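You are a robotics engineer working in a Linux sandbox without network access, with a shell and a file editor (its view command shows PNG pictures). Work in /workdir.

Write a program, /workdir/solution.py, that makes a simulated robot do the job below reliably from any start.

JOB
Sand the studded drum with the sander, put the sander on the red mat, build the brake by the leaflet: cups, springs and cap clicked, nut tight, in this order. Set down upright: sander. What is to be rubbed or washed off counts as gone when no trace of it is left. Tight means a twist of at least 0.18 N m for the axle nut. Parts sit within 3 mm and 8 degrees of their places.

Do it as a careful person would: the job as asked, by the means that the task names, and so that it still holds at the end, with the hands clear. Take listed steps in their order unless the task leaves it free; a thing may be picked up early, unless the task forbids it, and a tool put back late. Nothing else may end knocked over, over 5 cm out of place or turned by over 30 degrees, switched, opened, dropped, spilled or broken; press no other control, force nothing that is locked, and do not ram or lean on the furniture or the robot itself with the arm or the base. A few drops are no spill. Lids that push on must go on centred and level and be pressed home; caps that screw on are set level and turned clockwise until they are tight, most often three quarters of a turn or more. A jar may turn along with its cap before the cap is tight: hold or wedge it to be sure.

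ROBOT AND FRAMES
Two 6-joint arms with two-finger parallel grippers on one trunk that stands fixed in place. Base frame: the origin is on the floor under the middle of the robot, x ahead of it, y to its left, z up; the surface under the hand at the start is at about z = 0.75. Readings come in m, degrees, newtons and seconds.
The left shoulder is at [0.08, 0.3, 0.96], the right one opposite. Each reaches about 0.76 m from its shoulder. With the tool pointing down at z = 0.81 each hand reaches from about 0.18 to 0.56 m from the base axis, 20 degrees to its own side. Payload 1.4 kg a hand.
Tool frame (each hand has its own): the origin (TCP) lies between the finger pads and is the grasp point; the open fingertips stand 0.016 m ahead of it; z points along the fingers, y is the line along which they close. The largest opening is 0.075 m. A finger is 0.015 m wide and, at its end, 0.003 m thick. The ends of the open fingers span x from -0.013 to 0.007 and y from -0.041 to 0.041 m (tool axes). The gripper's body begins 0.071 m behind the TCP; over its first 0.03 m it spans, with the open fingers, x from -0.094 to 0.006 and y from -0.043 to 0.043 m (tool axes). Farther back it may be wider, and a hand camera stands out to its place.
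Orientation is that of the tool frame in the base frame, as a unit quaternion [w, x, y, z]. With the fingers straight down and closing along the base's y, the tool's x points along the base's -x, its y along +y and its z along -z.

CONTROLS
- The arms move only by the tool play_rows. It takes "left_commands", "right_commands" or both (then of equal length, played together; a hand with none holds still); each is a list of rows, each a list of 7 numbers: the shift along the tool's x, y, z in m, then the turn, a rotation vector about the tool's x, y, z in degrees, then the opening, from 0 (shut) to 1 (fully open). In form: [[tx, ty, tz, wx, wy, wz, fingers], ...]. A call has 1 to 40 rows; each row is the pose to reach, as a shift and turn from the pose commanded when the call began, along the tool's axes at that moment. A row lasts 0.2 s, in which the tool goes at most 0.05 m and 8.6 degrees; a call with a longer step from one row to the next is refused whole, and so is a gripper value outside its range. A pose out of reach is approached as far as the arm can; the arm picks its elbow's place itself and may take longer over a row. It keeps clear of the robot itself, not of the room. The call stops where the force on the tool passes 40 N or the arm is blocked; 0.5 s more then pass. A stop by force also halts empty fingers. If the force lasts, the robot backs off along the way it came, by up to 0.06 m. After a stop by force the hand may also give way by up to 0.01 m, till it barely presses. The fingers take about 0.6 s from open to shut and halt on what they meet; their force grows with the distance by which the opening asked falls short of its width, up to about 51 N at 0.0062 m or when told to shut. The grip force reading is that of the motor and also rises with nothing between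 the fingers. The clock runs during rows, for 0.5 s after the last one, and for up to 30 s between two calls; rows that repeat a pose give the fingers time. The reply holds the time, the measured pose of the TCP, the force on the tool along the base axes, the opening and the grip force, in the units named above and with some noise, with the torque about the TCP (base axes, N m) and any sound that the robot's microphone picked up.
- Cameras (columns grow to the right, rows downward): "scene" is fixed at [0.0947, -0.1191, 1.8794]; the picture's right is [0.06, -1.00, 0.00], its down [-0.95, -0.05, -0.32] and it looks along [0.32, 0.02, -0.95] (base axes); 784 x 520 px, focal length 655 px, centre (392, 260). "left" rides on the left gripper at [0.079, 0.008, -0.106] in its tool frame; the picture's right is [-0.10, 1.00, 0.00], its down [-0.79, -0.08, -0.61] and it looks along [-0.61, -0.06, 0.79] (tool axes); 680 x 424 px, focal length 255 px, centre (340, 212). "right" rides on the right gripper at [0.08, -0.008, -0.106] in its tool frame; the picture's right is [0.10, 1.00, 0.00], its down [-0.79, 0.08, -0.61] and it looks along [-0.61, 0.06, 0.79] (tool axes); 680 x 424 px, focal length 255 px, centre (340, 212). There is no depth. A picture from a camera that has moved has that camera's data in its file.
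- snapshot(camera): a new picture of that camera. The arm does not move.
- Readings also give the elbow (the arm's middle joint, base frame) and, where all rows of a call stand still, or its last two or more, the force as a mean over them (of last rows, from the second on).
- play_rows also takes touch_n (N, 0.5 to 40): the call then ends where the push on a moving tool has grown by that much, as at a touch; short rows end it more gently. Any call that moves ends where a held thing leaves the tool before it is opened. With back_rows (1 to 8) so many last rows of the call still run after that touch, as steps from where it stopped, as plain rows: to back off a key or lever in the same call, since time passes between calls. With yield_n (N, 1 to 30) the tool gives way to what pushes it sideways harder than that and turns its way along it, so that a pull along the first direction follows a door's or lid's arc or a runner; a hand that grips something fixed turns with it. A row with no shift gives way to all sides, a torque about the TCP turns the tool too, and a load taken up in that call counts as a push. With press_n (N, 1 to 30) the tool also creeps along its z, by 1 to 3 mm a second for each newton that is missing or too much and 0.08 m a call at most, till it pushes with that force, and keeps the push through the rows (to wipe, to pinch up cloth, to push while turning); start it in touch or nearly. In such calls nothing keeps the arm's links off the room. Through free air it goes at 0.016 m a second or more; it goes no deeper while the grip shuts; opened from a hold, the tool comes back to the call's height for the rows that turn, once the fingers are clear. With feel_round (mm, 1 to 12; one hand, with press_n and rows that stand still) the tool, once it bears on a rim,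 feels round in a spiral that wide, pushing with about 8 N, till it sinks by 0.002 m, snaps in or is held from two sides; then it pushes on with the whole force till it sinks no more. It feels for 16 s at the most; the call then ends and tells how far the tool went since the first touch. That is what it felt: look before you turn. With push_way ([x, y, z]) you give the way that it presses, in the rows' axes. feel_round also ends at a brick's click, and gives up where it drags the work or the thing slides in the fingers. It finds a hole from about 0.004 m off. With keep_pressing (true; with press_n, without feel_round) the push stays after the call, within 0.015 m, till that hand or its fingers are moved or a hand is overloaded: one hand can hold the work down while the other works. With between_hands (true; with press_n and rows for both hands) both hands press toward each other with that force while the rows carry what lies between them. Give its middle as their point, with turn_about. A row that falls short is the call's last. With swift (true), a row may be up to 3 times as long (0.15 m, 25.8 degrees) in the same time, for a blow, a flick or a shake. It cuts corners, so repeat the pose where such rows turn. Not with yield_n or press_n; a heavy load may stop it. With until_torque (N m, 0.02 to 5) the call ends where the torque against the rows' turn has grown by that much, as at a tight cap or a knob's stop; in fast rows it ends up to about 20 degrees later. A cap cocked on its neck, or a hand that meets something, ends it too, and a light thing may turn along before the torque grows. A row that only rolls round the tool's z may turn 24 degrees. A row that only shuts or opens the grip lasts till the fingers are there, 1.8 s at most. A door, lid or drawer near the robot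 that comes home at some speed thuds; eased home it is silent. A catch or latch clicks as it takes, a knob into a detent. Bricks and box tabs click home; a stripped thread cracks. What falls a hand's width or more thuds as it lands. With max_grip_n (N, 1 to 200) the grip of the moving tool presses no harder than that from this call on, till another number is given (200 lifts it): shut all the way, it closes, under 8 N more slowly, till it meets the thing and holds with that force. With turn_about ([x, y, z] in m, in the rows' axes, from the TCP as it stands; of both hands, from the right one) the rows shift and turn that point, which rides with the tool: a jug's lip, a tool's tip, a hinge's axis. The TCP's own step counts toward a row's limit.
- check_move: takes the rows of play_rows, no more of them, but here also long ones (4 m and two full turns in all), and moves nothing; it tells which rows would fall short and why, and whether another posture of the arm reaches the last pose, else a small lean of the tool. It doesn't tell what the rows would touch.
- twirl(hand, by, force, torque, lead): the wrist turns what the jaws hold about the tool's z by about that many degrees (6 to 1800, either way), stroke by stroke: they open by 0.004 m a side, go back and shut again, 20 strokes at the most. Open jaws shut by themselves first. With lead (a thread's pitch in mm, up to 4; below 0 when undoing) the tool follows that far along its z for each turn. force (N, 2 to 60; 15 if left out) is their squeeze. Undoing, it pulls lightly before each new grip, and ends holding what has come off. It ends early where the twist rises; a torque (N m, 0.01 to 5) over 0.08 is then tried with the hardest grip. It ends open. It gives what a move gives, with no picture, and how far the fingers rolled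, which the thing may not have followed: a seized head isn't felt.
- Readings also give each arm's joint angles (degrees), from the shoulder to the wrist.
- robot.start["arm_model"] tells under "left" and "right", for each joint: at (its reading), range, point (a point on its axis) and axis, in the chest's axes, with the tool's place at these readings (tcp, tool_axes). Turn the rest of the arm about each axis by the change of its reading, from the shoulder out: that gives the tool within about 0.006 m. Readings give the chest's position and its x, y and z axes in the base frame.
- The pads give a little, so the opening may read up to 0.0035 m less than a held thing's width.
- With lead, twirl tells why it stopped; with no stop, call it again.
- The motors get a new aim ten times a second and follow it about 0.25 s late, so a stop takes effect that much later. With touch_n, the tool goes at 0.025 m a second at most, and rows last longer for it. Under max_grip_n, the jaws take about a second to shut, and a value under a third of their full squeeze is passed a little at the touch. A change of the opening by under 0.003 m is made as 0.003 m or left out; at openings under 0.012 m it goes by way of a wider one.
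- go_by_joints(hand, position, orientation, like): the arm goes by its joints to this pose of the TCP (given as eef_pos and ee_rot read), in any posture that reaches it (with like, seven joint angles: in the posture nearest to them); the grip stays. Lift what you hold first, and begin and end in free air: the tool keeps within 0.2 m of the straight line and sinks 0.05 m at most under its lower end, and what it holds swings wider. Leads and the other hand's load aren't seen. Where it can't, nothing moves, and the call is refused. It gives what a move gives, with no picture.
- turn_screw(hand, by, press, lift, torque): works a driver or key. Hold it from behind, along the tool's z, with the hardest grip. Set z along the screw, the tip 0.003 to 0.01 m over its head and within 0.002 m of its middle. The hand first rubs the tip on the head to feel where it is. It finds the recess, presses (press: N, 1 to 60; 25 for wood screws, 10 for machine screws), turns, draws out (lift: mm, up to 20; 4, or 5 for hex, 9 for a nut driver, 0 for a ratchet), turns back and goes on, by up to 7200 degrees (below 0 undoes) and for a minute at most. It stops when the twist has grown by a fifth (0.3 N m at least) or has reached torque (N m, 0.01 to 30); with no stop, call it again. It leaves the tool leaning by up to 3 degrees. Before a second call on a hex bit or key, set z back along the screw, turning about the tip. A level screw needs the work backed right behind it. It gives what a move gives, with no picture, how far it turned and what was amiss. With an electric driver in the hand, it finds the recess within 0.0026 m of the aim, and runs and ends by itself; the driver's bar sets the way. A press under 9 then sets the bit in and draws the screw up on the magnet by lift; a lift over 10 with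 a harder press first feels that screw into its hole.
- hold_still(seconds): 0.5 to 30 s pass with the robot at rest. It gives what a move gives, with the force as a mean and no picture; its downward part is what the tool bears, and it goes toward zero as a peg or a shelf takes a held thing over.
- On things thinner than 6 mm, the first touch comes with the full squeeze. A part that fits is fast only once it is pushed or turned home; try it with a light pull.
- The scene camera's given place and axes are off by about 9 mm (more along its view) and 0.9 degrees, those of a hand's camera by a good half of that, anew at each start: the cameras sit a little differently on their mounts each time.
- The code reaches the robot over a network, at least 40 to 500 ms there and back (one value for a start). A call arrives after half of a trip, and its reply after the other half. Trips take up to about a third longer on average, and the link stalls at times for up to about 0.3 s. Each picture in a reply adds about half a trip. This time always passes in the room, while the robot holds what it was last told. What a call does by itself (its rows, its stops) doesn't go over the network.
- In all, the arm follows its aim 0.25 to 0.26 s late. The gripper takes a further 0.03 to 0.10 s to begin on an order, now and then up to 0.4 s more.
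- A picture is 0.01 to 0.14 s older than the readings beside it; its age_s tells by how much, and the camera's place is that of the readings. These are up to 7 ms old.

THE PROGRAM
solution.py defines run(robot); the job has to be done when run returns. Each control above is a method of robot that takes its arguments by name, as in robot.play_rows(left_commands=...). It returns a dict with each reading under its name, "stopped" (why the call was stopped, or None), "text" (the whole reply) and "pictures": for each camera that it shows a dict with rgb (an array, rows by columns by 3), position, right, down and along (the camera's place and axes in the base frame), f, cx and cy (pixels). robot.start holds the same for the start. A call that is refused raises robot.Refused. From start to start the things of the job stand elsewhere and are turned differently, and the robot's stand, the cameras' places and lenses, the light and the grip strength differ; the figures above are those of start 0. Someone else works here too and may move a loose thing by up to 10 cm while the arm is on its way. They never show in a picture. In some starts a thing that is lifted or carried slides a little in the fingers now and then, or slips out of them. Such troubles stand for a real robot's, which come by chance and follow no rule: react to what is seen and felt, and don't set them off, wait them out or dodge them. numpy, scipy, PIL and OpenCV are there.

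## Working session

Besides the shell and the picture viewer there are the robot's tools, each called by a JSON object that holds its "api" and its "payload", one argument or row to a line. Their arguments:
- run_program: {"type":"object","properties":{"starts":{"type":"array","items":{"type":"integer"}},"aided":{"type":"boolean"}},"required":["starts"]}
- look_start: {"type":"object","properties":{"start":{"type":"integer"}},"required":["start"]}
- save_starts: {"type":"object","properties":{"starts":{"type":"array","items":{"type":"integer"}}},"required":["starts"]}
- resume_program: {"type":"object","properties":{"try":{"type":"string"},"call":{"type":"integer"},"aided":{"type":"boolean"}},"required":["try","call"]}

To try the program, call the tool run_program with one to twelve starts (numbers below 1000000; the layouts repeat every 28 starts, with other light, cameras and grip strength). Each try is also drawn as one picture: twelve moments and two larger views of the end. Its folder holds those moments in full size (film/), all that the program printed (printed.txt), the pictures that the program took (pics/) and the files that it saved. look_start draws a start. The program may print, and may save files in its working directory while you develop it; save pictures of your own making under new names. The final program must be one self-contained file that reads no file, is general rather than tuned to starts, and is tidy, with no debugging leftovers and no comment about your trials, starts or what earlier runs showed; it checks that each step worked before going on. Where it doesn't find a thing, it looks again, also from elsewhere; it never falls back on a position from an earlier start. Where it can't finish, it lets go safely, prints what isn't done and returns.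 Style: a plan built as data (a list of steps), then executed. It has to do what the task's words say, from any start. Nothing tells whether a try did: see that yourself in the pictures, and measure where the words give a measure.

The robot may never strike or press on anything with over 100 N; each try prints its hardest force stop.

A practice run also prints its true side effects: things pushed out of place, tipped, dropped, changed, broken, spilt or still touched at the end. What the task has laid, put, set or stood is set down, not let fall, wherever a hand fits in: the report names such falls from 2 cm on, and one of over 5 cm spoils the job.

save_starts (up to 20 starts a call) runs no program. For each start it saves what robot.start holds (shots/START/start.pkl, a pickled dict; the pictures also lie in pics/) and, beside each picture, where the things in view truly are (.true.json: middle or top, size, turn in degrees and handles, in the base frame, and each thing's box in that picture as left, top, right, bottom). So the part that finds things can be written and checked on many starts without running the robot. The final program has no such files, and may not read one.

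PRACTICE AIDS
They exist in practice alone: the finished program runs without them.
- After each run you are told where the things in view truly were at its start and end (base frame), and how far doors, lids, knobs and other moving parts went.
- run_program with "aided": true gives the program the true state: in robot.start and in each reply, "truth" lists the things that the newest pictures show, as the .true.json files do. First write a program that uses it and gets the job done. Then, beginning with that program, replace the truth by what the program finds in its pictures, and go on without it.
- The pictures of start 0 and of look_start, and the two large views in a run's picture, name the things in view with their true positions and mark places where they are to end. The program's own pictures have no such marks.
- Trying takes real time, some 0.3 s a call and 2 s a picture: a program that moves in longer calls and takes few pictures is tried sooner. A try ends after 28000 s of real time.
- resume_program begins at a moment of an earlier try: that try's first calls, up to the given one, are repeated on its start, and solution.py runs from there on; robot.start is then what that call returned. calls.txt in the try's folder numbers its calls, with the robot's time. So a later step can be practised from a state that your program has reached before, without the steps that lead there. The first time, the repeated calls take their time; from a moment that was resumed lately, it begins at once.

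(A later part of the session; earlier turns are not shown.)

View /workdir/tmp/m1.png

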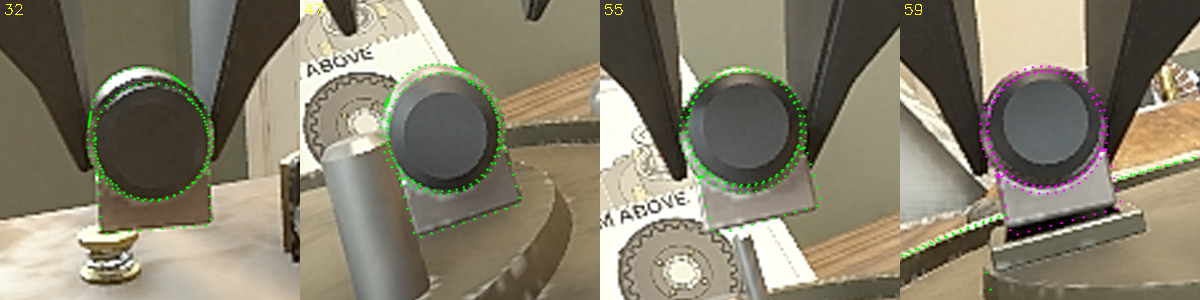

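```bash
cd /workdir && wc -l src/*.py tmp/harness.py tmp/run8.py && cat src/a_base.py src/b_shape.py src/c_fit.py
```

```text
  118 src/a_base.py
  139 src/b_shape.py
  145 src/c_fit.py
   71 src/d_kin.py
   41 src/dev0.py
   25 src/dev1.py
  132 src/e_belief.py
   65 src/f_parts.py
  220 src/g_hand.py
  146 src/h_room.py
   88 src/i_kinds.py
   79 src/j_cell.py
  127 src/k_route.py
  151 src/l_moves.py
   86 tmp/harness.py
   19 tmp/run8.py
 1652 total
import functools
import itertools
from dataclasses import dataclass, replace

import cv2
import numpy as np
from scipy import ndimage
from scipy.optimize import least_squares, linear_sum_assignment
from scipy.spatial import Delaunay, cKDTree
from scipy.spatial.transform import Rotation

# ---------------------------------------------------------------------------------------------
# Poses. Lengths are in mm, angles in degrees; z = 0 is the bench top.
# ---------------------------------------------------------------------------------------------

BENCH = np.array([0.0, 0.0, 750.0])
UP = np.array([0.0, 0.0, 1.0])


def unit(v):
    v = np.asarray(v, float)
    return v / np.maximum(np.linalg.norm(v, axis=-1, keepdims=True), 1e-12)


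def shift(x=0.0, y=0.0, z=0.0):
    pose = np.eye(4)
    pose[:3, 3] = x, y, z
    return pose


def turn(rotvec):
    pose = np.eye(4)
    pose[:3, :3] = Rotation.from_rotvec(rotvec, degrees=True).as_matrix()
    return pose


def _axis_turn(i, j, angle):
    angle = np.radians(angle)
    pose = np.zeros(angle.shape + (4, 4)) + np.eye(4)
    pose[..., i, i] = pose[..., j, j] = np.cos(angle)
    pose[..., j, i] = np.sin(angle)
    pose[..., i, j] = -pose[..., j, i]
    return pose


def rx(angle):
    return _axis_turn(1, 2, angle)


def ry(angle):
    return _axis_turn(2, 0, angle)


def rz(angle):
    return _axis_turn(0, 1, angle)


def inv(pose):
    out = np.eye(4)
    out[:3, :3] = pose[:3, :3].T
    out[:3, 3] = -pose[:3, :3].T @ pose[:3, 3]
    return out


def apply(pose, points):
    """Points moved by a pose, or one list of points by each of many poses."""
    place = pose[:3, 3] if pose.ndim == 2 else pose[..., None, :3, 3]
    return np.asarray(points, float) @ np.swapaxes(pose[..., :3, :3], -1, -2) + place


def step_pose(step):
    """The pose made of a shift (first three numbers) and a rotation vector (last three)."""
    pose = turn(step[3:])
    pose[:3, 3] = step[:3]
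    return pose


def pose_step(pose):
    return np.r_[pose[:3, 3], Rotation.from_matrix(pose[:3, :3]).as_rotvec(degrees=True)]


def adjoint(pose):
    """Maps a small step of a frame, in its own axes, to the same motion in the outer axes."""
    out = np.zeros((6, 6))
    out[:3, :3] = out[3:, 3:] = pose[:3, :3]
    out[:3, 3:] = np.radians(np.cross(pose[:3, 3], pose[:3, :3].T).T)
    return out


def angle_of(x, y):
    return np.degrees(np.arctan2(y, x))


def heading(v):
    return float(angle_of(v[0], v[1]))


def wrap(angle, period=360.0):
    return (angle + period / 2) % period - period / 2


def lean(pose):
    """The angle between a pose's z and the vertical."""
    return float(np.degrees(np.arccos(np.clip(pose[2, 2], -1, 1))))


def arc(radius, first, last, count, centre=(0.0, 0.0)):
    angles = np.radians(np.linspace(first, last, count))
    return np.c_[np.cos(angles), np.sin(angles)] * radius + centre


def ring(radius, count=16, centre=(0.0, 0.0)):
    return arc(radius, 0, 360, count + 1, centre)[:-1]


def box(x0, x1, y0, y1):
    return np.array([[x0, y0], [x1, y0], [x1, y1], [x0, y1]], float)


# ---------------------------------------------------------------------------------------------
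# Shapes: triangles that hide things, and sampled edges that can be matched to a picture.
# ---------------------------------------------------------------------------------------------


GREY = (-0.8, -0.4, 1.2)
BLACK = (-0.8, -0.4, 0.8)
OLIVE = (-1.8, 2.1, -0.2)
GOLD = (-0.8, 1.8, -1.0)
BRASS = (-0.7, 1.4, -0.3)
STEEL = (-1.0, 0.3, 1.0)
RED = (0.7, -0.9, 0.1)
YELLOW = (0.2, 0.7, -0.9)
RUST = (0.8, 0.0, -1.0)
CREAM = (0.1, 0.4, 0.0)
PALE = (0.3, 0.3, -0.1)


@dataclass
class Shape:
    faces: np.ndarray     # triangles
    points: np.ndarray    # samples on the edges
    tangents: np.ndarray
    normals: np.ndarray   # of the two faces that meet at each sample
    marks: np.ndarray     # matched 0: never, 1: as an outline, 2: also as a crease, 3: as the edge of a bright top
    cues: np.ndarray      # the mix of red, green and blue that is higher inside the outline

    def __add__(self, other):
        return Shape(*(np.concatenate(pair) for pair in zip(vars(self).values(), vars(other).values())))

    def placed(self, pose):
        spin = pose[:3, :3].T
        return Shape(apply(pose, self.faces), apply(pose, self.points), self.tangents @ spin,
                     self.normals @ spin, self.marks, self.cues)

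    def edges(self, eye):
        """Which samples are on an edge that shows from the eye, if nothing hides them."""
        facing = np.einsum("nkj,nj->nk", self.normals, eye - self.points) > 0
        return np.flatnonzero(np.where(self.marks >= 2, facing.any(1), facing[:, 0] != facing[:, 1]))


def build_shape(faces, edges, cue, spacing):
    """edges: rows of (start, end, normal, normal, mark)."""
    points, tangents, normals, marks = [], [], [], []
    for start, end, first, second, mark in edges:
        if mark:
            count = max(1, round(np.linalg.norm(end - start) / spacing))
            points += list(start + np.outer((np.arange(count) + 0.5) / count, end - start))
            tangents += [end - start] * count
            normals += [[first, second]] * count
            marks += [mark] * count
    return Shape(np.reshape(faces, (-1, 3, 3)), np.reshape(points, (-1, 3)), unit(np.reshape(tangents, (-1, 3))),
                 np.reshape(normals, (-1, 2, 3)), np.array(marks), np.tile(cue, (len(marks), 1)))


def lathe(profile, cue, count=48, spacing=2.0):
    """A turned body. profile: (radius, height, mark) with the material on the left of the way."""
    plan = np.array([p[:2] for p in profile], float)
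    marks = [p[2] for p in profile]
    along = unit(np.diff(plan, axis=0))
    outward = np.c_[along[:, 1], -along[:, 0]]

    def spun(rows, angles):
        return np.stack(np.broadcast_arrays(np.outer(rows[:, 0], np.cos(angles)),
                                            np.outer(rows[:, 0], np.sin(angles)), rows[:, 1:]), -1)

    angles = np.linspace(0, 2 * np.pi, count + 1)
    grid = spun(plan, angles)
    normal = spun(outward, angles + np.pi / count)
    edges = []
    for i, j in itertools.product(range(len(plan)), range(count)):
        if plan[i, 0] > 0:
            edges.append((grid[i, j], grid[i, j + 1], normal[max(i - 1, 0), j],
                          normal[min(i, len(along) - 1), j], marks[i]))
        if i < len(along) and along[i, 1] > 0.3 and abs(plan[i + 1, 1] - plan[i, 1]) > 1.5:
            edges.append((grid[i, j], grid[i + 1, j], normal[i, j - 1 if j else count - 1], normal[i, j], 1))
    coarse = grid[:, ::count // (12 if plan[:, 0].max() < 15 else 24)]
    a, b, c, d = coarse[:-1, :-1], coarse[:-1, 1:], coarse[1:, 1:], coarse[1:, :-1]
    return build_shape(np.stack([np.stack([a, b, c], -2), np.stack([a, c, d], -2)]), edges, cue, spacing)


def prism(outline, low, high, cue, holes=(), marks=(2, 2), spacing=2.0):
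    """An upright prism over a counter-clockwise outline; marks: of its lower and upper edges."""
    outline = np.asarray(outline, float)
    faces, edges = [], []
    for loop in [outline] + [np.asarray(hole, float)[::-1] for hole in holes]:
        below, above = (np.c_[loop, np.full(len(loop), z)] for z in (low, high))
        sides = np.cross(unit(np.roll(below, -1, 0) - below), UP)
        for j in range(len(loop)):
            k = (j + 1) % len(loop)
            sharp = sides[j] @ sides[j - 1] < 0.7
            edges += [(below[j], below[k], sides[j], -UP, marks[0]), (above[j], above[k], sides[j], UP, marks[1]),
                      (below[j], above[j], sides[j], sides[j - 1], (2 if sharp else 1) * (high - low > 4))]
            faces += [[below[j], below[k], above[k]], [below[j], above[k], above[j]]]
    for corners in outline[Delaunay(outline).simplices]:
        if cv2.pointPolygonTest(outline.astype(np.float32), tuple(corners.mean(0)), False) > 0:
            faces += [np.c_[corners, np.full(3, high)], np.c_[corners[::-1], np.full(3, low)]]
    return build_shape(faces, edges, cue, spacing)


def loft(sections, cue, marks=(1, 1, 1, 1), ends=(1, 1), spacing=2.0):
    """A body through counter-clockwise sections, lowest first; marks: of the edges along it."""
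    grid = np.asarray(sections, float)
    a, b, c, d = grid[:-1], np.roll(grid[:-1], -1, 1), np.roll(grid[1:], -1, 1), grid[1:]
    normal = unit(np.cross(c - a, d - b))
    caps = [unit(np.cross(end[1] - end[0], end[2] - end[1])) for end in (grid[0, ::-1], grid[-1])]
    faces = list(np.stack([np.stack([a, b, c], -2), np.stack([a, c, d], -2)]).reshape(-1, 3, 3))
    edges = []
    for j in range(grid.shape[1]):
        edges += [(a[i, j], d[i, j], normal[i, j], normal[i, j - 1], marks[j]) for i in range(len(a))]
        edges += [(a[0, j], b[0, j], normal[0, j], caps[0], ends[0]),
                  (d[-1, j], c[-1, j], normal[-1, j], caps[1], ends[1])]
        if j >= 2:
            faces += [grid[0, [0, j, j - 1]], grid[-1, [0, j - 1, j]]]
    return build_shape(faces, edges, cue, spacing)



def rod(start, end, radius, cue):
    way = np.subtract(end, start)
    length = np.linalg.norm(way)
    pose = shift(*start) @ rz(heading(way)) @ ry(np.degrees(np.arccos(way[2] / length)))
    return lathe([(0, 0, 0), (radius, 0, 0), (radius, length, 0), (0, length, 0)], cue, 24, 1.5).placed(pose)


def pin(radius, low, high, bevel, cue):
    return lathe([(0, low, 0), (radius, low, 1), (radius, high - bevel, 1), (radius - bevel, high, 1), (0, high, 0)],
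                 cue, 24, 1.2)


def unmatched(shape):
    """The shape as something that only hides and stands in the way."""
    return Shape(shape.faces, *(values[:0] for values in list(vars(shape).values())[1:]))


def joined(*shapes):
    return functools.reduce(Shape.__add__, shapes)


# ---------------------------------------------------------------------------------------------
# Pictures, and the matching of shapes to the edges in them.
# ---------------------------------------------------------------------------------------------

NO_FACES = np.zeros((0, 3, 3))
COARSE = (5, 3, 2, 1.3, 0.9, 0.7)
FINE = (2, 1.3, 0.9, 0.7)


class Picture:
    """A picture with its lens; `told` is the camera's pose as the robot gives it."""

    def __init__(self, data):
        self.rgb = np.ascontiguousarray(data["rgb"])
        self.smooth = cv2.GaussianBlur(self.rgb.astype(np.float32), (0, 0), 0.6)
        self.focal, self.centre = data["f"], np.array([data["cx"] - 0.5, data["cy"] - 0.5])
        self.size = np.array(self.rgb.shape[1::-1])
        self.told = np.eye(4)
        self.told[:3, :3] = Rotation.from_matrix(np.c_[data["right"], data["down"], data["along"]]).as_matrix()
        self.told[:3, 3] = np.array(data["position"]) * 1000 - BENCH
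        self.blind = np.zeros(self.rgb.shape[:2], np.uint8)

    def project(self, points):
        """Pixels of points that are given in the camera's frame."""
        return points[..., :2] / np.maximum(points[..., 2:], 1.0) * self.focal + self.centre

    def rays(self, pixels):
        flat = (np.asarray(pixels, float) - self.centre) / self.focal
        return np.concatenate([flat, np.ones_like(flat[..., :1])], -1)

    def open_at(self, pixels, margin=3):
        inside = (pixels > margin).all(-1) & (pixels < self.size - 1 - margin).all(-1)
        column, row = np.moveaxis(np.clip(np.round(pixels), 0, self.size - 1).astype(int), -1, 0)
        return inside & (self.blind[row, column] == 0)

    def shows(self, points):
        return (points[..., 2] > 20) & self.open_at(self.project(points))

    def sample(self, pixels, image=None):
        grid = np.asarray(pixels, np.float32)
        return cv2.remap(self.smooth if image is None else image, grid[..., 0], grid[..., 1],
                         cv2.INTER_LINEAR, borderMode=cv2.BORDER_REPLICATE)


def hidden(points, faces, slack=2.0):
    """Which points lie behind one of the triangles; all in the camera's frame."""
    out = np.zeros(len(points), bool)
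    if not len(points):
        return out
    spots = points[:, :2] / np.maximum(points[:, 2:], 1)
    corners = (faces[..., :2] / np.maximum(faces[..., 2:], 1)).transpose(1, 0, 2)
    faces = faces[((np.minimum.reduce(corners) < spots.max(0)) & (np.maximum.reduce(corners) > spots.min(0))).all(1)]
    normal = np.cross(faces[:, 1] - faces[:, 0], faces[:, 2] - faces[:, 0])
    offset = np.einsum("ij,ij->i", normal, faces[:, 0])
    front = offset < -1e-6
    faces, normal, offset = faces[front], normal[front], offset[front]
    rays = unit(points).astype(np.float32)
    walls = unit(np.cross(faces, np.roll(faces, -1, 1))).astype(np.float32)
    i, j = np.nonzero((rays @ walls[:, 0].T <= 1e-7) & (rays @ walls[:, 1].T <= 1e-7) & (rays @ walls[:, 2].T <= 1e-7))
    depth = offset[j] / np.minimum(np.einsum("ij,ij->i", rays[i], normal[j]), -1e-9)
    out[i[depth < np.linalg.norm(points[i], axis=1) - slack]] = True
    return out


class Outline:
    """The edge samples of a shape that a picture shows. pose: the shape in the camera's frame."""

    def __init__(self, picture, shape, pose, others=NO_FACES):
        index = shape.edges(inv(pose)[:3, 3])
        index = index[picture.shows(apply(pose, shape.points[index]))]
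        index = index[~hidden(apply(pose, shape.points[index]), apply(pose, shape.faces), 2.5)]
        points = apply(pose, shape.points[index])
        pixels = picture.project(points)
        along = picture.project(points + 0.1 * shape.tangents[index] @ pose[:3, :3].T) - pixels
        keep = np.linalg.norm(along, axis=1) * points[:, 2] > 0.02 * picture.focal
        along = unit(along)
        across = along[:, ::-1] * [1, -1]
        beside = picture.rays(pixels + np.multiply.outer([-1.5, 1.5], across)) * points[:, 2:]
        keep &= ~hidden(beside.reshape(-1, 3), others).reshape(2, -1).any(0)
        self.picture, self.index = picture, index[keep]
        self.points, self.pixels = shape.points[self.index], pixels[keep]
        self.along, self.across = along[keep], across[keep]
        rays, normals = picture.rays(self.pixels), shape.normals[self.index]
        bright = shape.marks[self.index] == 3
        self.crease = (np.einsum("nkj,nj->nk", normals, rays @ pose[:3, :3]) < 0).all(1) & ~bright
        away = normals.sum(1) * np.where(bright[:, None], [1, 1, 0], 1) @ pose[:3, :3].T
        plane = np.cross(rays, np.c_[self.along, np.zeros(len(rays))])
        outward = np.sign(np.einsum("ij,ij->i", plane, away) * np.einsum("ij,ij->i", plane[:, :2], self.across))
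        cues = shape.cues[self.index]
        self.cues = np.where(bright[:, None], PALE + cues / 2, cues) * outward[:, None]
        self.swell = outward * ~self.crease

    def contrast(self, change):
        """How much each change of colour across a sample looks like that sample's edge."""
        signed = np.maximum(np.einsum("nsc,nc->ns", change, self.cues), 0)
        plain = np.abs(change.mean(2))
        tint = np.linalg.norm(change - change.mean(2, keepdims=True), axis=2)
        return np.where(self.crease[:, None], 0.35 * plain + 0.7 * tint, signed + 0.1 * plain)

    def search(self, reach):
        """Finds the picture's edges within reach across each sample."""
        steps = np.arange(-reach - 1.0, reach + 1.01, 0.5)
        self.offsets = self.strengths = np.zeros((0, 1))
        if len(self.index):
            line = self.pixels[:, None] + steps[:, None] * self.across[:, None]
            profile = sum(self.picture.sample(line + k * self.along[:, None]) for k in (-1.2, 0, 1.2)) / 3
            slope = self.contrast((profile[:, :-2] - profile[:, 2:]) * 120 / (profile.mean((1, 2), keepdims=True) + 20))
            before, peak, after = slope[:, :-2], slope[:, 1:-1], slope[:, 2:]
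            crest = (peak > before) & (peak >= after) & (peak > 2)
            self.offsets = steps[2:-2] + 0.25 * (before - after) / np.minimum(before - 2 * peak + after, -1e-6) * crest
            self.strengths = crest * peak / (peak + 8) * 2 * peak / (slope.max(1, keepdims=True) + peak + 1e-6)
        return self

    def gaps(self, pose, points=None):
        moved = self.picture.project(apply(pose, self.points if points is None else points))
        return np.einsum("ij,ij->i", moved - self.pixels, self.across)

    def targets(self, gaps, spread):
        """For each sample the offset that it is drawn to, and how much it counts."""
        belief = self.strengths * np.exp(-0.5 * ((self.offsets - gaps[:, None]) / spread) ** 2)
        total = belief.sum(1)
        return (belief * self.offsets).sum(1) / (total + 1e-12), total / (total + 0.15)

    def slopes(self, pose):
        """The change of each gap with a small step of the shape in its own frame, and with blur."""
        seen = apply(pose, self.points)
        pull = np.c_[self.across, -np.einsum("ij,ij->i", self.across, seen[:, :2]) / seen[:, 2]]
        pull = pull * self.picture.focal / seen[:, 2:] @ pose[:3, :3]
        return np.c_[pull, np.radians(np.cross(self.points, pull)), self.swell]

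    def slide(self, reach, stride=2.0):
        """The shift in pixels at which the whole outline fits best, and how well."""
        if not len(self.index):
            return np.zeros(2), 0.0
        steps = np.arange(-reach, reach + 0.1, stride)
        shifts = np.stack(np.meshgrid(steps, steps), -1).reshape(-1, 2)
        image = cv2.GaussianBlur(self.picture.smooth, (0, 0), stride * 0.5)
        at = self.pixels[:, None] + shifts
        inner, outer = (self.picture.sample(at + k * stride * self.across[:, None], image) for k in (-1, 1))
        slope = self.contrast((inner - outer) * 120 / ((inner + outer).mean(2, keepdims=True) / 2 + 20))
        scores = np.where(self.picture.open_at(at), slope / (slope + 15), 0.15).mean(0)
        return shifts[scores.argmax()], float(scores.max())
```

```bash
cd /workdir && cat src/d_kin.py src/e_belief.py src/f_parts.py
```

```text
# ---------------------------------------------------------------------------------------------
# The arms' kinematics. Joints: base, shoulder, elbow, wrist pitch, wrist swing, roll.
# ---------------------------------------------------------------------------------------------

SIDES = {"left": 1, "right": -1}
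UPPER_ARM, FOREARM, FOREARM_BEND, WRIST = 264.0, 252.3, 13.78, 74.0
TCP_FROM_WRIST = np.array([44.0, 0.0, 166.4])
LINK_MASSES = {1: (1.2, (0, 0, 132)), 2: (0.8, (0, 0, 130)), 3: (0.4, (-20, 0, 50)), 4: (0.4, (0, 0, 20)),
               5: (0.7, (10, 0, 80))}


def shoulder(side):
    return np.array([60.0, 300.0 * SIDES[side], 210.0])


def link_poses(side, joints):
    """The poses of the six links, each with its origin on its joint's axis, and of the tool."""
    s, joints = SIDES[side], np.moveaxis(joints, -1, 0)
    steps = (shift(*shoulder(side)) @ rz(-s * joints[0]), shift(20) @ ry(joints[1]),
             shift(z=UPPER_ARM) @ ry(joints[2] - FOREARM_BEND), shift(z=FOREARM) @ ry(joints[3] + FOREARM_BEND),
             shift(z=WRIST) @ rx(s * (90 - joints[4])), rz(-s * joints[5]), shift(*TCP_FROM_WRIST))
    return list(itertools.accumulate(steps, np.matmul))


def forward(side, joints):
    return link_poses(side, joints)[-1]


def inverse(side, pose):
    """The joint angles for one or many poses of the tool, elbow up; NaN where the arm is too short."""
    s = SIDES[side]
    x, y, z = np.moveaxis(pose[..., :3, 3] - pose[..., :3, :3] @ TCP_FROM_WRIST - shoulder(side), -1, 0)
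    base = angle_of(x, y)
    local = rz(-base) @ pose
    pitch = angle_of(local[..., 2, 2], local[..., 0, 2]) % 360
    local = ry(-pitch) @ local
    swing = angle_of(local[..., 2, 2], -local[..., 1, 2])
    local = rx(-swing) @ local
    roll = angle_of(local[..., 0, 0], local[..., 1, 0])
    out = np.hypot(x, y) - 20 - WRIST * np.sin(np.radians(pitch))
    up = z - WRIST * np.cos(np.radians(pitch))
    cosine = (out ** 2 + up ** 2 - UPPER_ARM ** 2 - FOREARM ** 2) / (2 * UPPER_ARM * FOREARM)
    bend = np.arccos(np.where(np.abs(cosine) <= 1, cosine, np.nan))
    upper = angle_of(up, out) - angle_of(UPPER_ARM + FOREARM * cosine, FOREARM * np.sin(bend))
    elbow = np.degrees(bend) + FOREARM_BEND
    return np.stack([-s * base, upper, elbow, pitch - upper - elbow, 90 - s * swing, -s * roll], -1)


def screws(side, links):
    """Columns: the motion, in the base's axes, for one degree of each joint."""
    s = SIDES[side]
    axes = np.array([link[:3, k] * sign for link, k, sign in zip(links, (2, 1, 1, 1, 0, 2), (-s, 1, 1, 1, -s, -s))])
    return np.c_[np.radians(np.cross([link[:3, 3] for link in links[:6]], axes)), axes].T


def joint_torques(side, joints, force, point, torque=(0.0, 0.0, 0.0)):
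    """What a force (N) at a point of the tool and a torque (N m) come to at the joints."""
    moment = np.cross(point, force) / 1000 + torque
    return screws(side, link_poses(side, joints)).T @ np.r_[np.degrees(force) / 1000, moment]


def weight_torques(side, joints):
    links = link_poses(side, joints)
    motions, torques = screws(side, links), np.zeros(6)
    for k, (mass, centre) in LINK_MASSES.items():
        force = -9.81 * mass * UP
        torques[:k + 1] += motions[:, :k + 1].T @ np.r_[np.degrees(force), np.cross(apply(links[k], centre), force)] / 1000
    return torques


# ---------------------------------------------------------------------------------------------
# Belief: one Gaussian over the arms' errors and the things' poses, sharpened by every picture.
# A frame is a function of the unknowns; it gives a pose and that pose's motion for each unknown.
# ---------------------------------------------------------------------------------------------


class Belief:
    def __init__(self):
        self.mean, self.cov, self.blocks = np.zeros(0), np.zeros((0, 0)), {}

    def reset(self, key, sigma, mean=0.0):
        """Forgets a block of unknowns, or makes a new one."""
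        if key not in self.blocks:
            self.blocks[key] = slice(len(self.mean), len(self.mean) + len(sigma))
            self.mean, self.cov = np.pad(self.mean, (0, len(sigma))), np.pad(self.cov, (0, len(sigma)))
        self.fade(key, np.zeros(len(sigma)), sigma)
        self.mean[self.blocks[key]] = mean

    def fade(self, key, kept, sigma):
        """Keeps a share of each unknown of a block and adds fresh doubt."""
        block = self.blocks[key]
        self.mean[block] *= kept
        self.cov[block] *= np.reshape(kept, (-1, 1))
        self.cov[:, block] *= kept
        self.cov[block, block] += np.diag(np.square(sigma))

    def stepped(self, x, key, outer, pose, pivot):
        """The frame at a pose within an outer one, moved by a block's step along and about a pivot's axes."""
        block, (parent, motion) = self.blocks[key], outer
        motion = motion.copy()
        motion[:, block] += adjoint(parent @ pivot @ shift(*x[block][:3]))
        return parent @ pivot @ step_pose(x[block]) @ inv(pivot) @ pose, motion

    def fit(self, picture, camera, sights, hiders=NO_FACES, spreads=COARSE, start=None):
        """The belief as it would be after laying the sights on the picture."""
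        x = (self.mean if start is None else start).copy()
        size = 7 * len(sights)
        doubt = np.diag(np.concatenate([sight.doubt for sight in sights]) ** 2)
        extra = np.zeros(size)
        for spread in spreads:
            poses, chain = self.relative(x, camera, sights)
            faces = [apply(pose, sight.shape.faces) for sight, pose in zip(sights, poses)]
            fixed = apply(inv(camera(self.mean)[0]), hiders)
            outlines = [Outline(picture, sight.shape, pose, np.concatenate([fixed] + faces[:k] + faces[k + 1:]))
                        .search(2 * spread + 1) for k, (sight, pose) in enumerate(zip(sights, poses))]
            prior = chain @ self.cov @ chain.T + doubt
            origin = chain @ (x - self.mean)
            all_slopes = [outline.slopes(pose) for outline, pose in zip(outlines, poses)]
            for _ in range(4):
                steps = chain @ (x - self.mean) + extra
                weight, pull, scores = np.zeros((size, size)), np.zeros(size), []
                for k, (outline, slopes) in enumerate(zip(outlines, all_slopes)):
                    block = slice(7 * k, 7 * k + 7)
                    gaps = slopes @ (steps - origin)[block]
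                    targets, weights = outline.targets(gaps, spread)
                    scores.append(weights.sum() / max(len(gaps), 1))
                    weights = weights / (1 + spread) ** 2 * 2
                    weight[block, block] = slopes.T @ (slopes * weights[:, None])
                    pull[block] = slopes.T @ (weights * (targets - gaps))
                gain = np.linalg.inv(np.eye(size) + weight @ prior)
                drive = gain @ (pull + weight @ steps)
                x, extra = self.mean + self.cov @ chain.T @ drive, doubt @ drive
        linked = self.cov @ chain.T
        cov = self.cov - linked @ gain @ weight @ linked.T
        return Fit(x, (cov + cov.T) / 2, scores, [len(outline.index) for outline in outlines],
                   float(np.sqrt(drive @ prior @ drive)))

    @staticmethod
    def relative(x, camera, sights):
        eye, eye_motion = camera(x)
        poses, chain = [], np.zeros((len(sights), 7, len(x)))
        for k, sight in enumerate(sights):
            pose, motion = sight.frame(x)
            poses.append(inv(eye) @ pose)
            chain[k, :6] = adjoint(inv(pose)) @ (motion - eye_motion)
        return poses, chain.reshape(-1, len(x))

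    def accept(self, fit):
        self.mean, self.cov = fit.mean, fit.cov


@dataclass
class Fit:
    mean: np.ndarray
    cov: np.ndarray
    scores: list      # for each sight, the share of its edge samples that met an edge
    counts: list      # for each sight, the number of its edge samples in view
    surprise: float   # how far the unknowns moved, in standard deviations


@dataclass
class Sight:
    """A shape that rides on a frame."""
    shape: Shape
    frame: object

    @property
    def doubt(self):
        """The error of the model itself, as a step and as a swell of the outline in pixels."""
        reach = np.ptp(self.shape.points, axis=0).max() / 2
        return np.r_[[0.12] * 3, [np.degrees(0.12 / reach)] * 3, 0.25]


class Thing:
    """A thing of some kind; it stands on the bench or rides on a holder (a hand or another thing)."""

    def __init__(self, belief, kind, pose, sigma):
        self.belief, self.kind = belief, kind
        self.put(pose, sigma)

    def put(self, pose, sigma, holder=None, pivot=None):
        """Starts afresh from a pose within the holder, with doubts along and about a pivot's axes."""
        self.base, self.holder = pose, holder
        self.pivot = shift(*apply(pose, self.kind.middle)) if pivot is None else pivot
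        self.belief.reset(self, sigma)

    def loosen(self, sigma):
        self.belief.fade(self, np.ones(6), sigma)

    def frame(self, x):
        outer = self.holder.frame(x) if self.holder else (np.eye(4), np.zeros((6, len(x))))
        return self.belief.stepped(x, self, outer, self.base, self.pivot)

    @property
    def pose(self):
        return self.frame(self.belief.mean)[0]

    @property
    def sight(self):
        return Sight(self.kind.shape, self.frame)


# ---------------------------------------------------------------------------------------------
# The things of the job. The plate's x points from the anchor pins to the cylinder's pocket.
# ---------------------------------------------------------------------------------------------

DECK, COLLAR_TOP, SHOULDER_TOP, SPINDLE_TOP = 44.5, 70.5, 137.9, 156.4
ANCHOR, HOLD_DOWN, SPRING_HOLE, POCKET = (-55.2, 16.1), (0.1, 56.45), (37.0, 43.3), 56.0
ANCHOR_TOP, HOLD_DOWN_TOP = 66.4, 68.7

PLATE_SHAPE = joined(
    lathe([(0, 36.3, 0), (100.45, 36.3, 1), (100.45, 45.3, 1), (97.55, 45.3, 3), (97.55, 38.2, 0), (71.8, 38.2, 0),
           (71.8, DECK, 0), (0, DECK, 0)], OLIVE, 96, 3),
    lathe([(0, DECK, 0), (14, DECK, 1), (14, COLLAR_TOP, 1), (9.93, COLLAR_TOP, 0), (9.93, SHOULDER_TOP - 1, 1),
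           (8.93, SHOULDER_TOP, 1), (6.6, SHOULDER_TOP, 0), (6.6, SPINDLE_TOP - 1.5, 1), (5.1, SPINDLE_TOP, 1),
           (0, SPINDLE_TOP, 0)], GREY),
    *(pin(4.92, DECK, ANCHOR_TOP, 2, GREY).placed(shift(ANCHOR[0], s * ANCHOR[1])) for s in (1, -1)),
    *(pin(2.24, DECK, HOLD_DOWN_TOP, 1, GREY).placed(shift(HOLD_DOWN[0], s * HOLD_DOWN[1])) for s in (1, -1)),
    unmatched(prism(box(-75, 75, -75, 75), 0, 11, RED)))

CYLINDER_BOOT = lathe([(0, 13.1, 0), (9.45, 13.1, 0), (9.45, 16.55, 1), (6.95, 18.95, 1), (0, 18.95, 0)], BLACK)
CYLINDER_SHAPE = joined(
    joined(lathe([(0, -13.1, 0), (9.8, -13.1, 2), (10.85, -12.1, 1), (10.85, 12.1, 1), (9.8, 13.1, 2), (0, 13.1, 0)], STEEL),
           CYLINDER_BOOT, CYLINDER_BOOT.placed(rx(180))).placed(shift(z=16) @ ry(90)),
    prism(box(-11.75, 11.75, -9.6, 9.6), 0, 10.1, STEEL, marks=(1, 2)))

# The right shoe about the plate's axis, with z = 0 in the middle of its web; the left one is the same turned over.
SHOE_SHAPE = joined(
    prism(np.r_[arc(66, 207.3, 333.7, 24), [(64.1, -20.3), (48.5, -20.3)], arc(45.3, 324.5, 215, 16),
                arc(10.4, 23.4, 203.9, 5, (-55, -15.7))], -1.4, 1.4, BLACK, [ring(5.37, 20, (-55, -15.7))], (1, 1), 1.5),
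    prism(np.r_[arc(68.5, 207.3, 333.7, 24), arc(66, 333.7, 207.3, 24)], -14, 14, BLACK, marks=(1, 1)),
    prism(np.r_[arc(71.9, 211.8, 329.5, 24), arc(68.5, 329.5, 211.8, 24)], -13.5, 13.5, CREAM, marks=(1, 3))
).placed(shift(-0.07, -0.88) @ rz(-0.49))

CUP_SHAPE = lathe([(2.75, 0, 0), (8.5, 0, 0), (8.5, 1.8, 1), (6.3, 1.8, 0), (6.3, 10.2, 0), (8.5, 10.2, 0), (8.5, 12, 3),
                   (2.75, 12, 3), (2.75, 0, 0)], BRASS, 48, 1.5)

# The spring about its coil's middle, hooks down.
SPRING_HOOK = rod((24, 0, 0.2), (42.6, 0, -5.05), 1.3, RED) + rod((42.6, 0, -5.05), (43.3, 0, -13), 1.3, RED)
SPRING_SHAPE = joined(lathe([(0, -24, 0), (5.1, -24, 1), (5.1, 24, 1), (0, 24, 0)], RED).placed(ry(90)),
                      SPRING_HOOK, SPRING_HOOK.placed(rz(180)))

BEARING_SHAPE = lathe([(10.1, 0, 0), (21, 0, 0), (21, 12, 3), (18.45, 12, 3), (18.45, 11.4, 0), (13.15, 11.4, 0),
                       (13.15, 12, 3), (10.1, 12, 3), (10.1, 0, 0)], STEEL)
SPACER_SHAPE = lathe([(10.3, 0, 0), (13.35, 0, 1), (13.35, 44, 2), (10.3, 44, 3), (10.3, 0, 0)], BLACK)
WASHER_SHAPE = lathe([(7.4, 0, 0), (16, 0, 0), (16, 3, 3), (7.4, 3, 3), (7.4, 0, 0)], STEEL)
NUT_SHAPE = prism(ring(12.6, 6), 0, 12, BRASS, [ring(7.2, 24)], (1, 3), 1.5)
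CAP_SHAPE = lathe([(0, 0, 0), (29.5, 0, 0), (29.5, 7.3, 3), (24.85, 7.3, 0), (24.85, 25.4, 3), (20.5, 30, 1), (0, 30, 0)], STEEL)

CONE = np.array([(74.85, 45.1), (48.5, 66.8)])
DRUM_SHAPE = joined(
    unmatched(lathe([(0, 0, 0), (94, 0, 0), (94, 14, 0), (89, 36, 0), (*CONE[0], 0), (0, CONE[0, 1], 0)], STEEL)),
    lathe([(CONE[0, 0] + 0.5, CONE[0, 1], 0), (*CONE[0], 2), (*CONE[1], 2), (CONE[1, 0] - 0.5, CONE[1, 1], 0)], RUST, 96, 3),
    lathe([(*CONE[1], 0), (47.5, 66, 0), (27.8, 66, 0), (27.8, 95, 1), (26.8, 96, 2), (21.15, 96, 2), (21.15, 85.1, 0),
           (14.7, 85.1, 2), (14.7, 40, 0), (0, 40, 0)], STEEL),
    *(pin(4.6, 66, 87.4, 0.3, GOLD).placed(rz(angle) @ shift(38.05)) for angle in (45, 135, 225, 315)))

SANDER_SHAPE = (prism(box(-30, 30, -16, 16), 0, 15.1, BLACK, marks=(1, 1))
                + prism(box(-28.5, 28.5, -14, 14), 15.1, 36, YELLOW, marks=(2, 1)))
MAT_SHAPE = prism(box(-48, 48, -36, 36), 0, 5, RED, marks=(1, 1), spacing=3)


RACK_SHAPE = joined(prism(box(-45, 45, -16, 16), 0, 10.7, CREAM),
                    *(prism(box(x - 2, x + 2, -16, 16), 10.7, 14, CREAM, marks=(0, 2)) for x in (-38, -22, 22, 38)))
STAND_SHAPE = prism(box(-22, 22, -20, 20), 0, 3, CREAM) + prism(box(-22, 22, -10, 10), 3, 12, CREAM, marks=(0, 2))
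```

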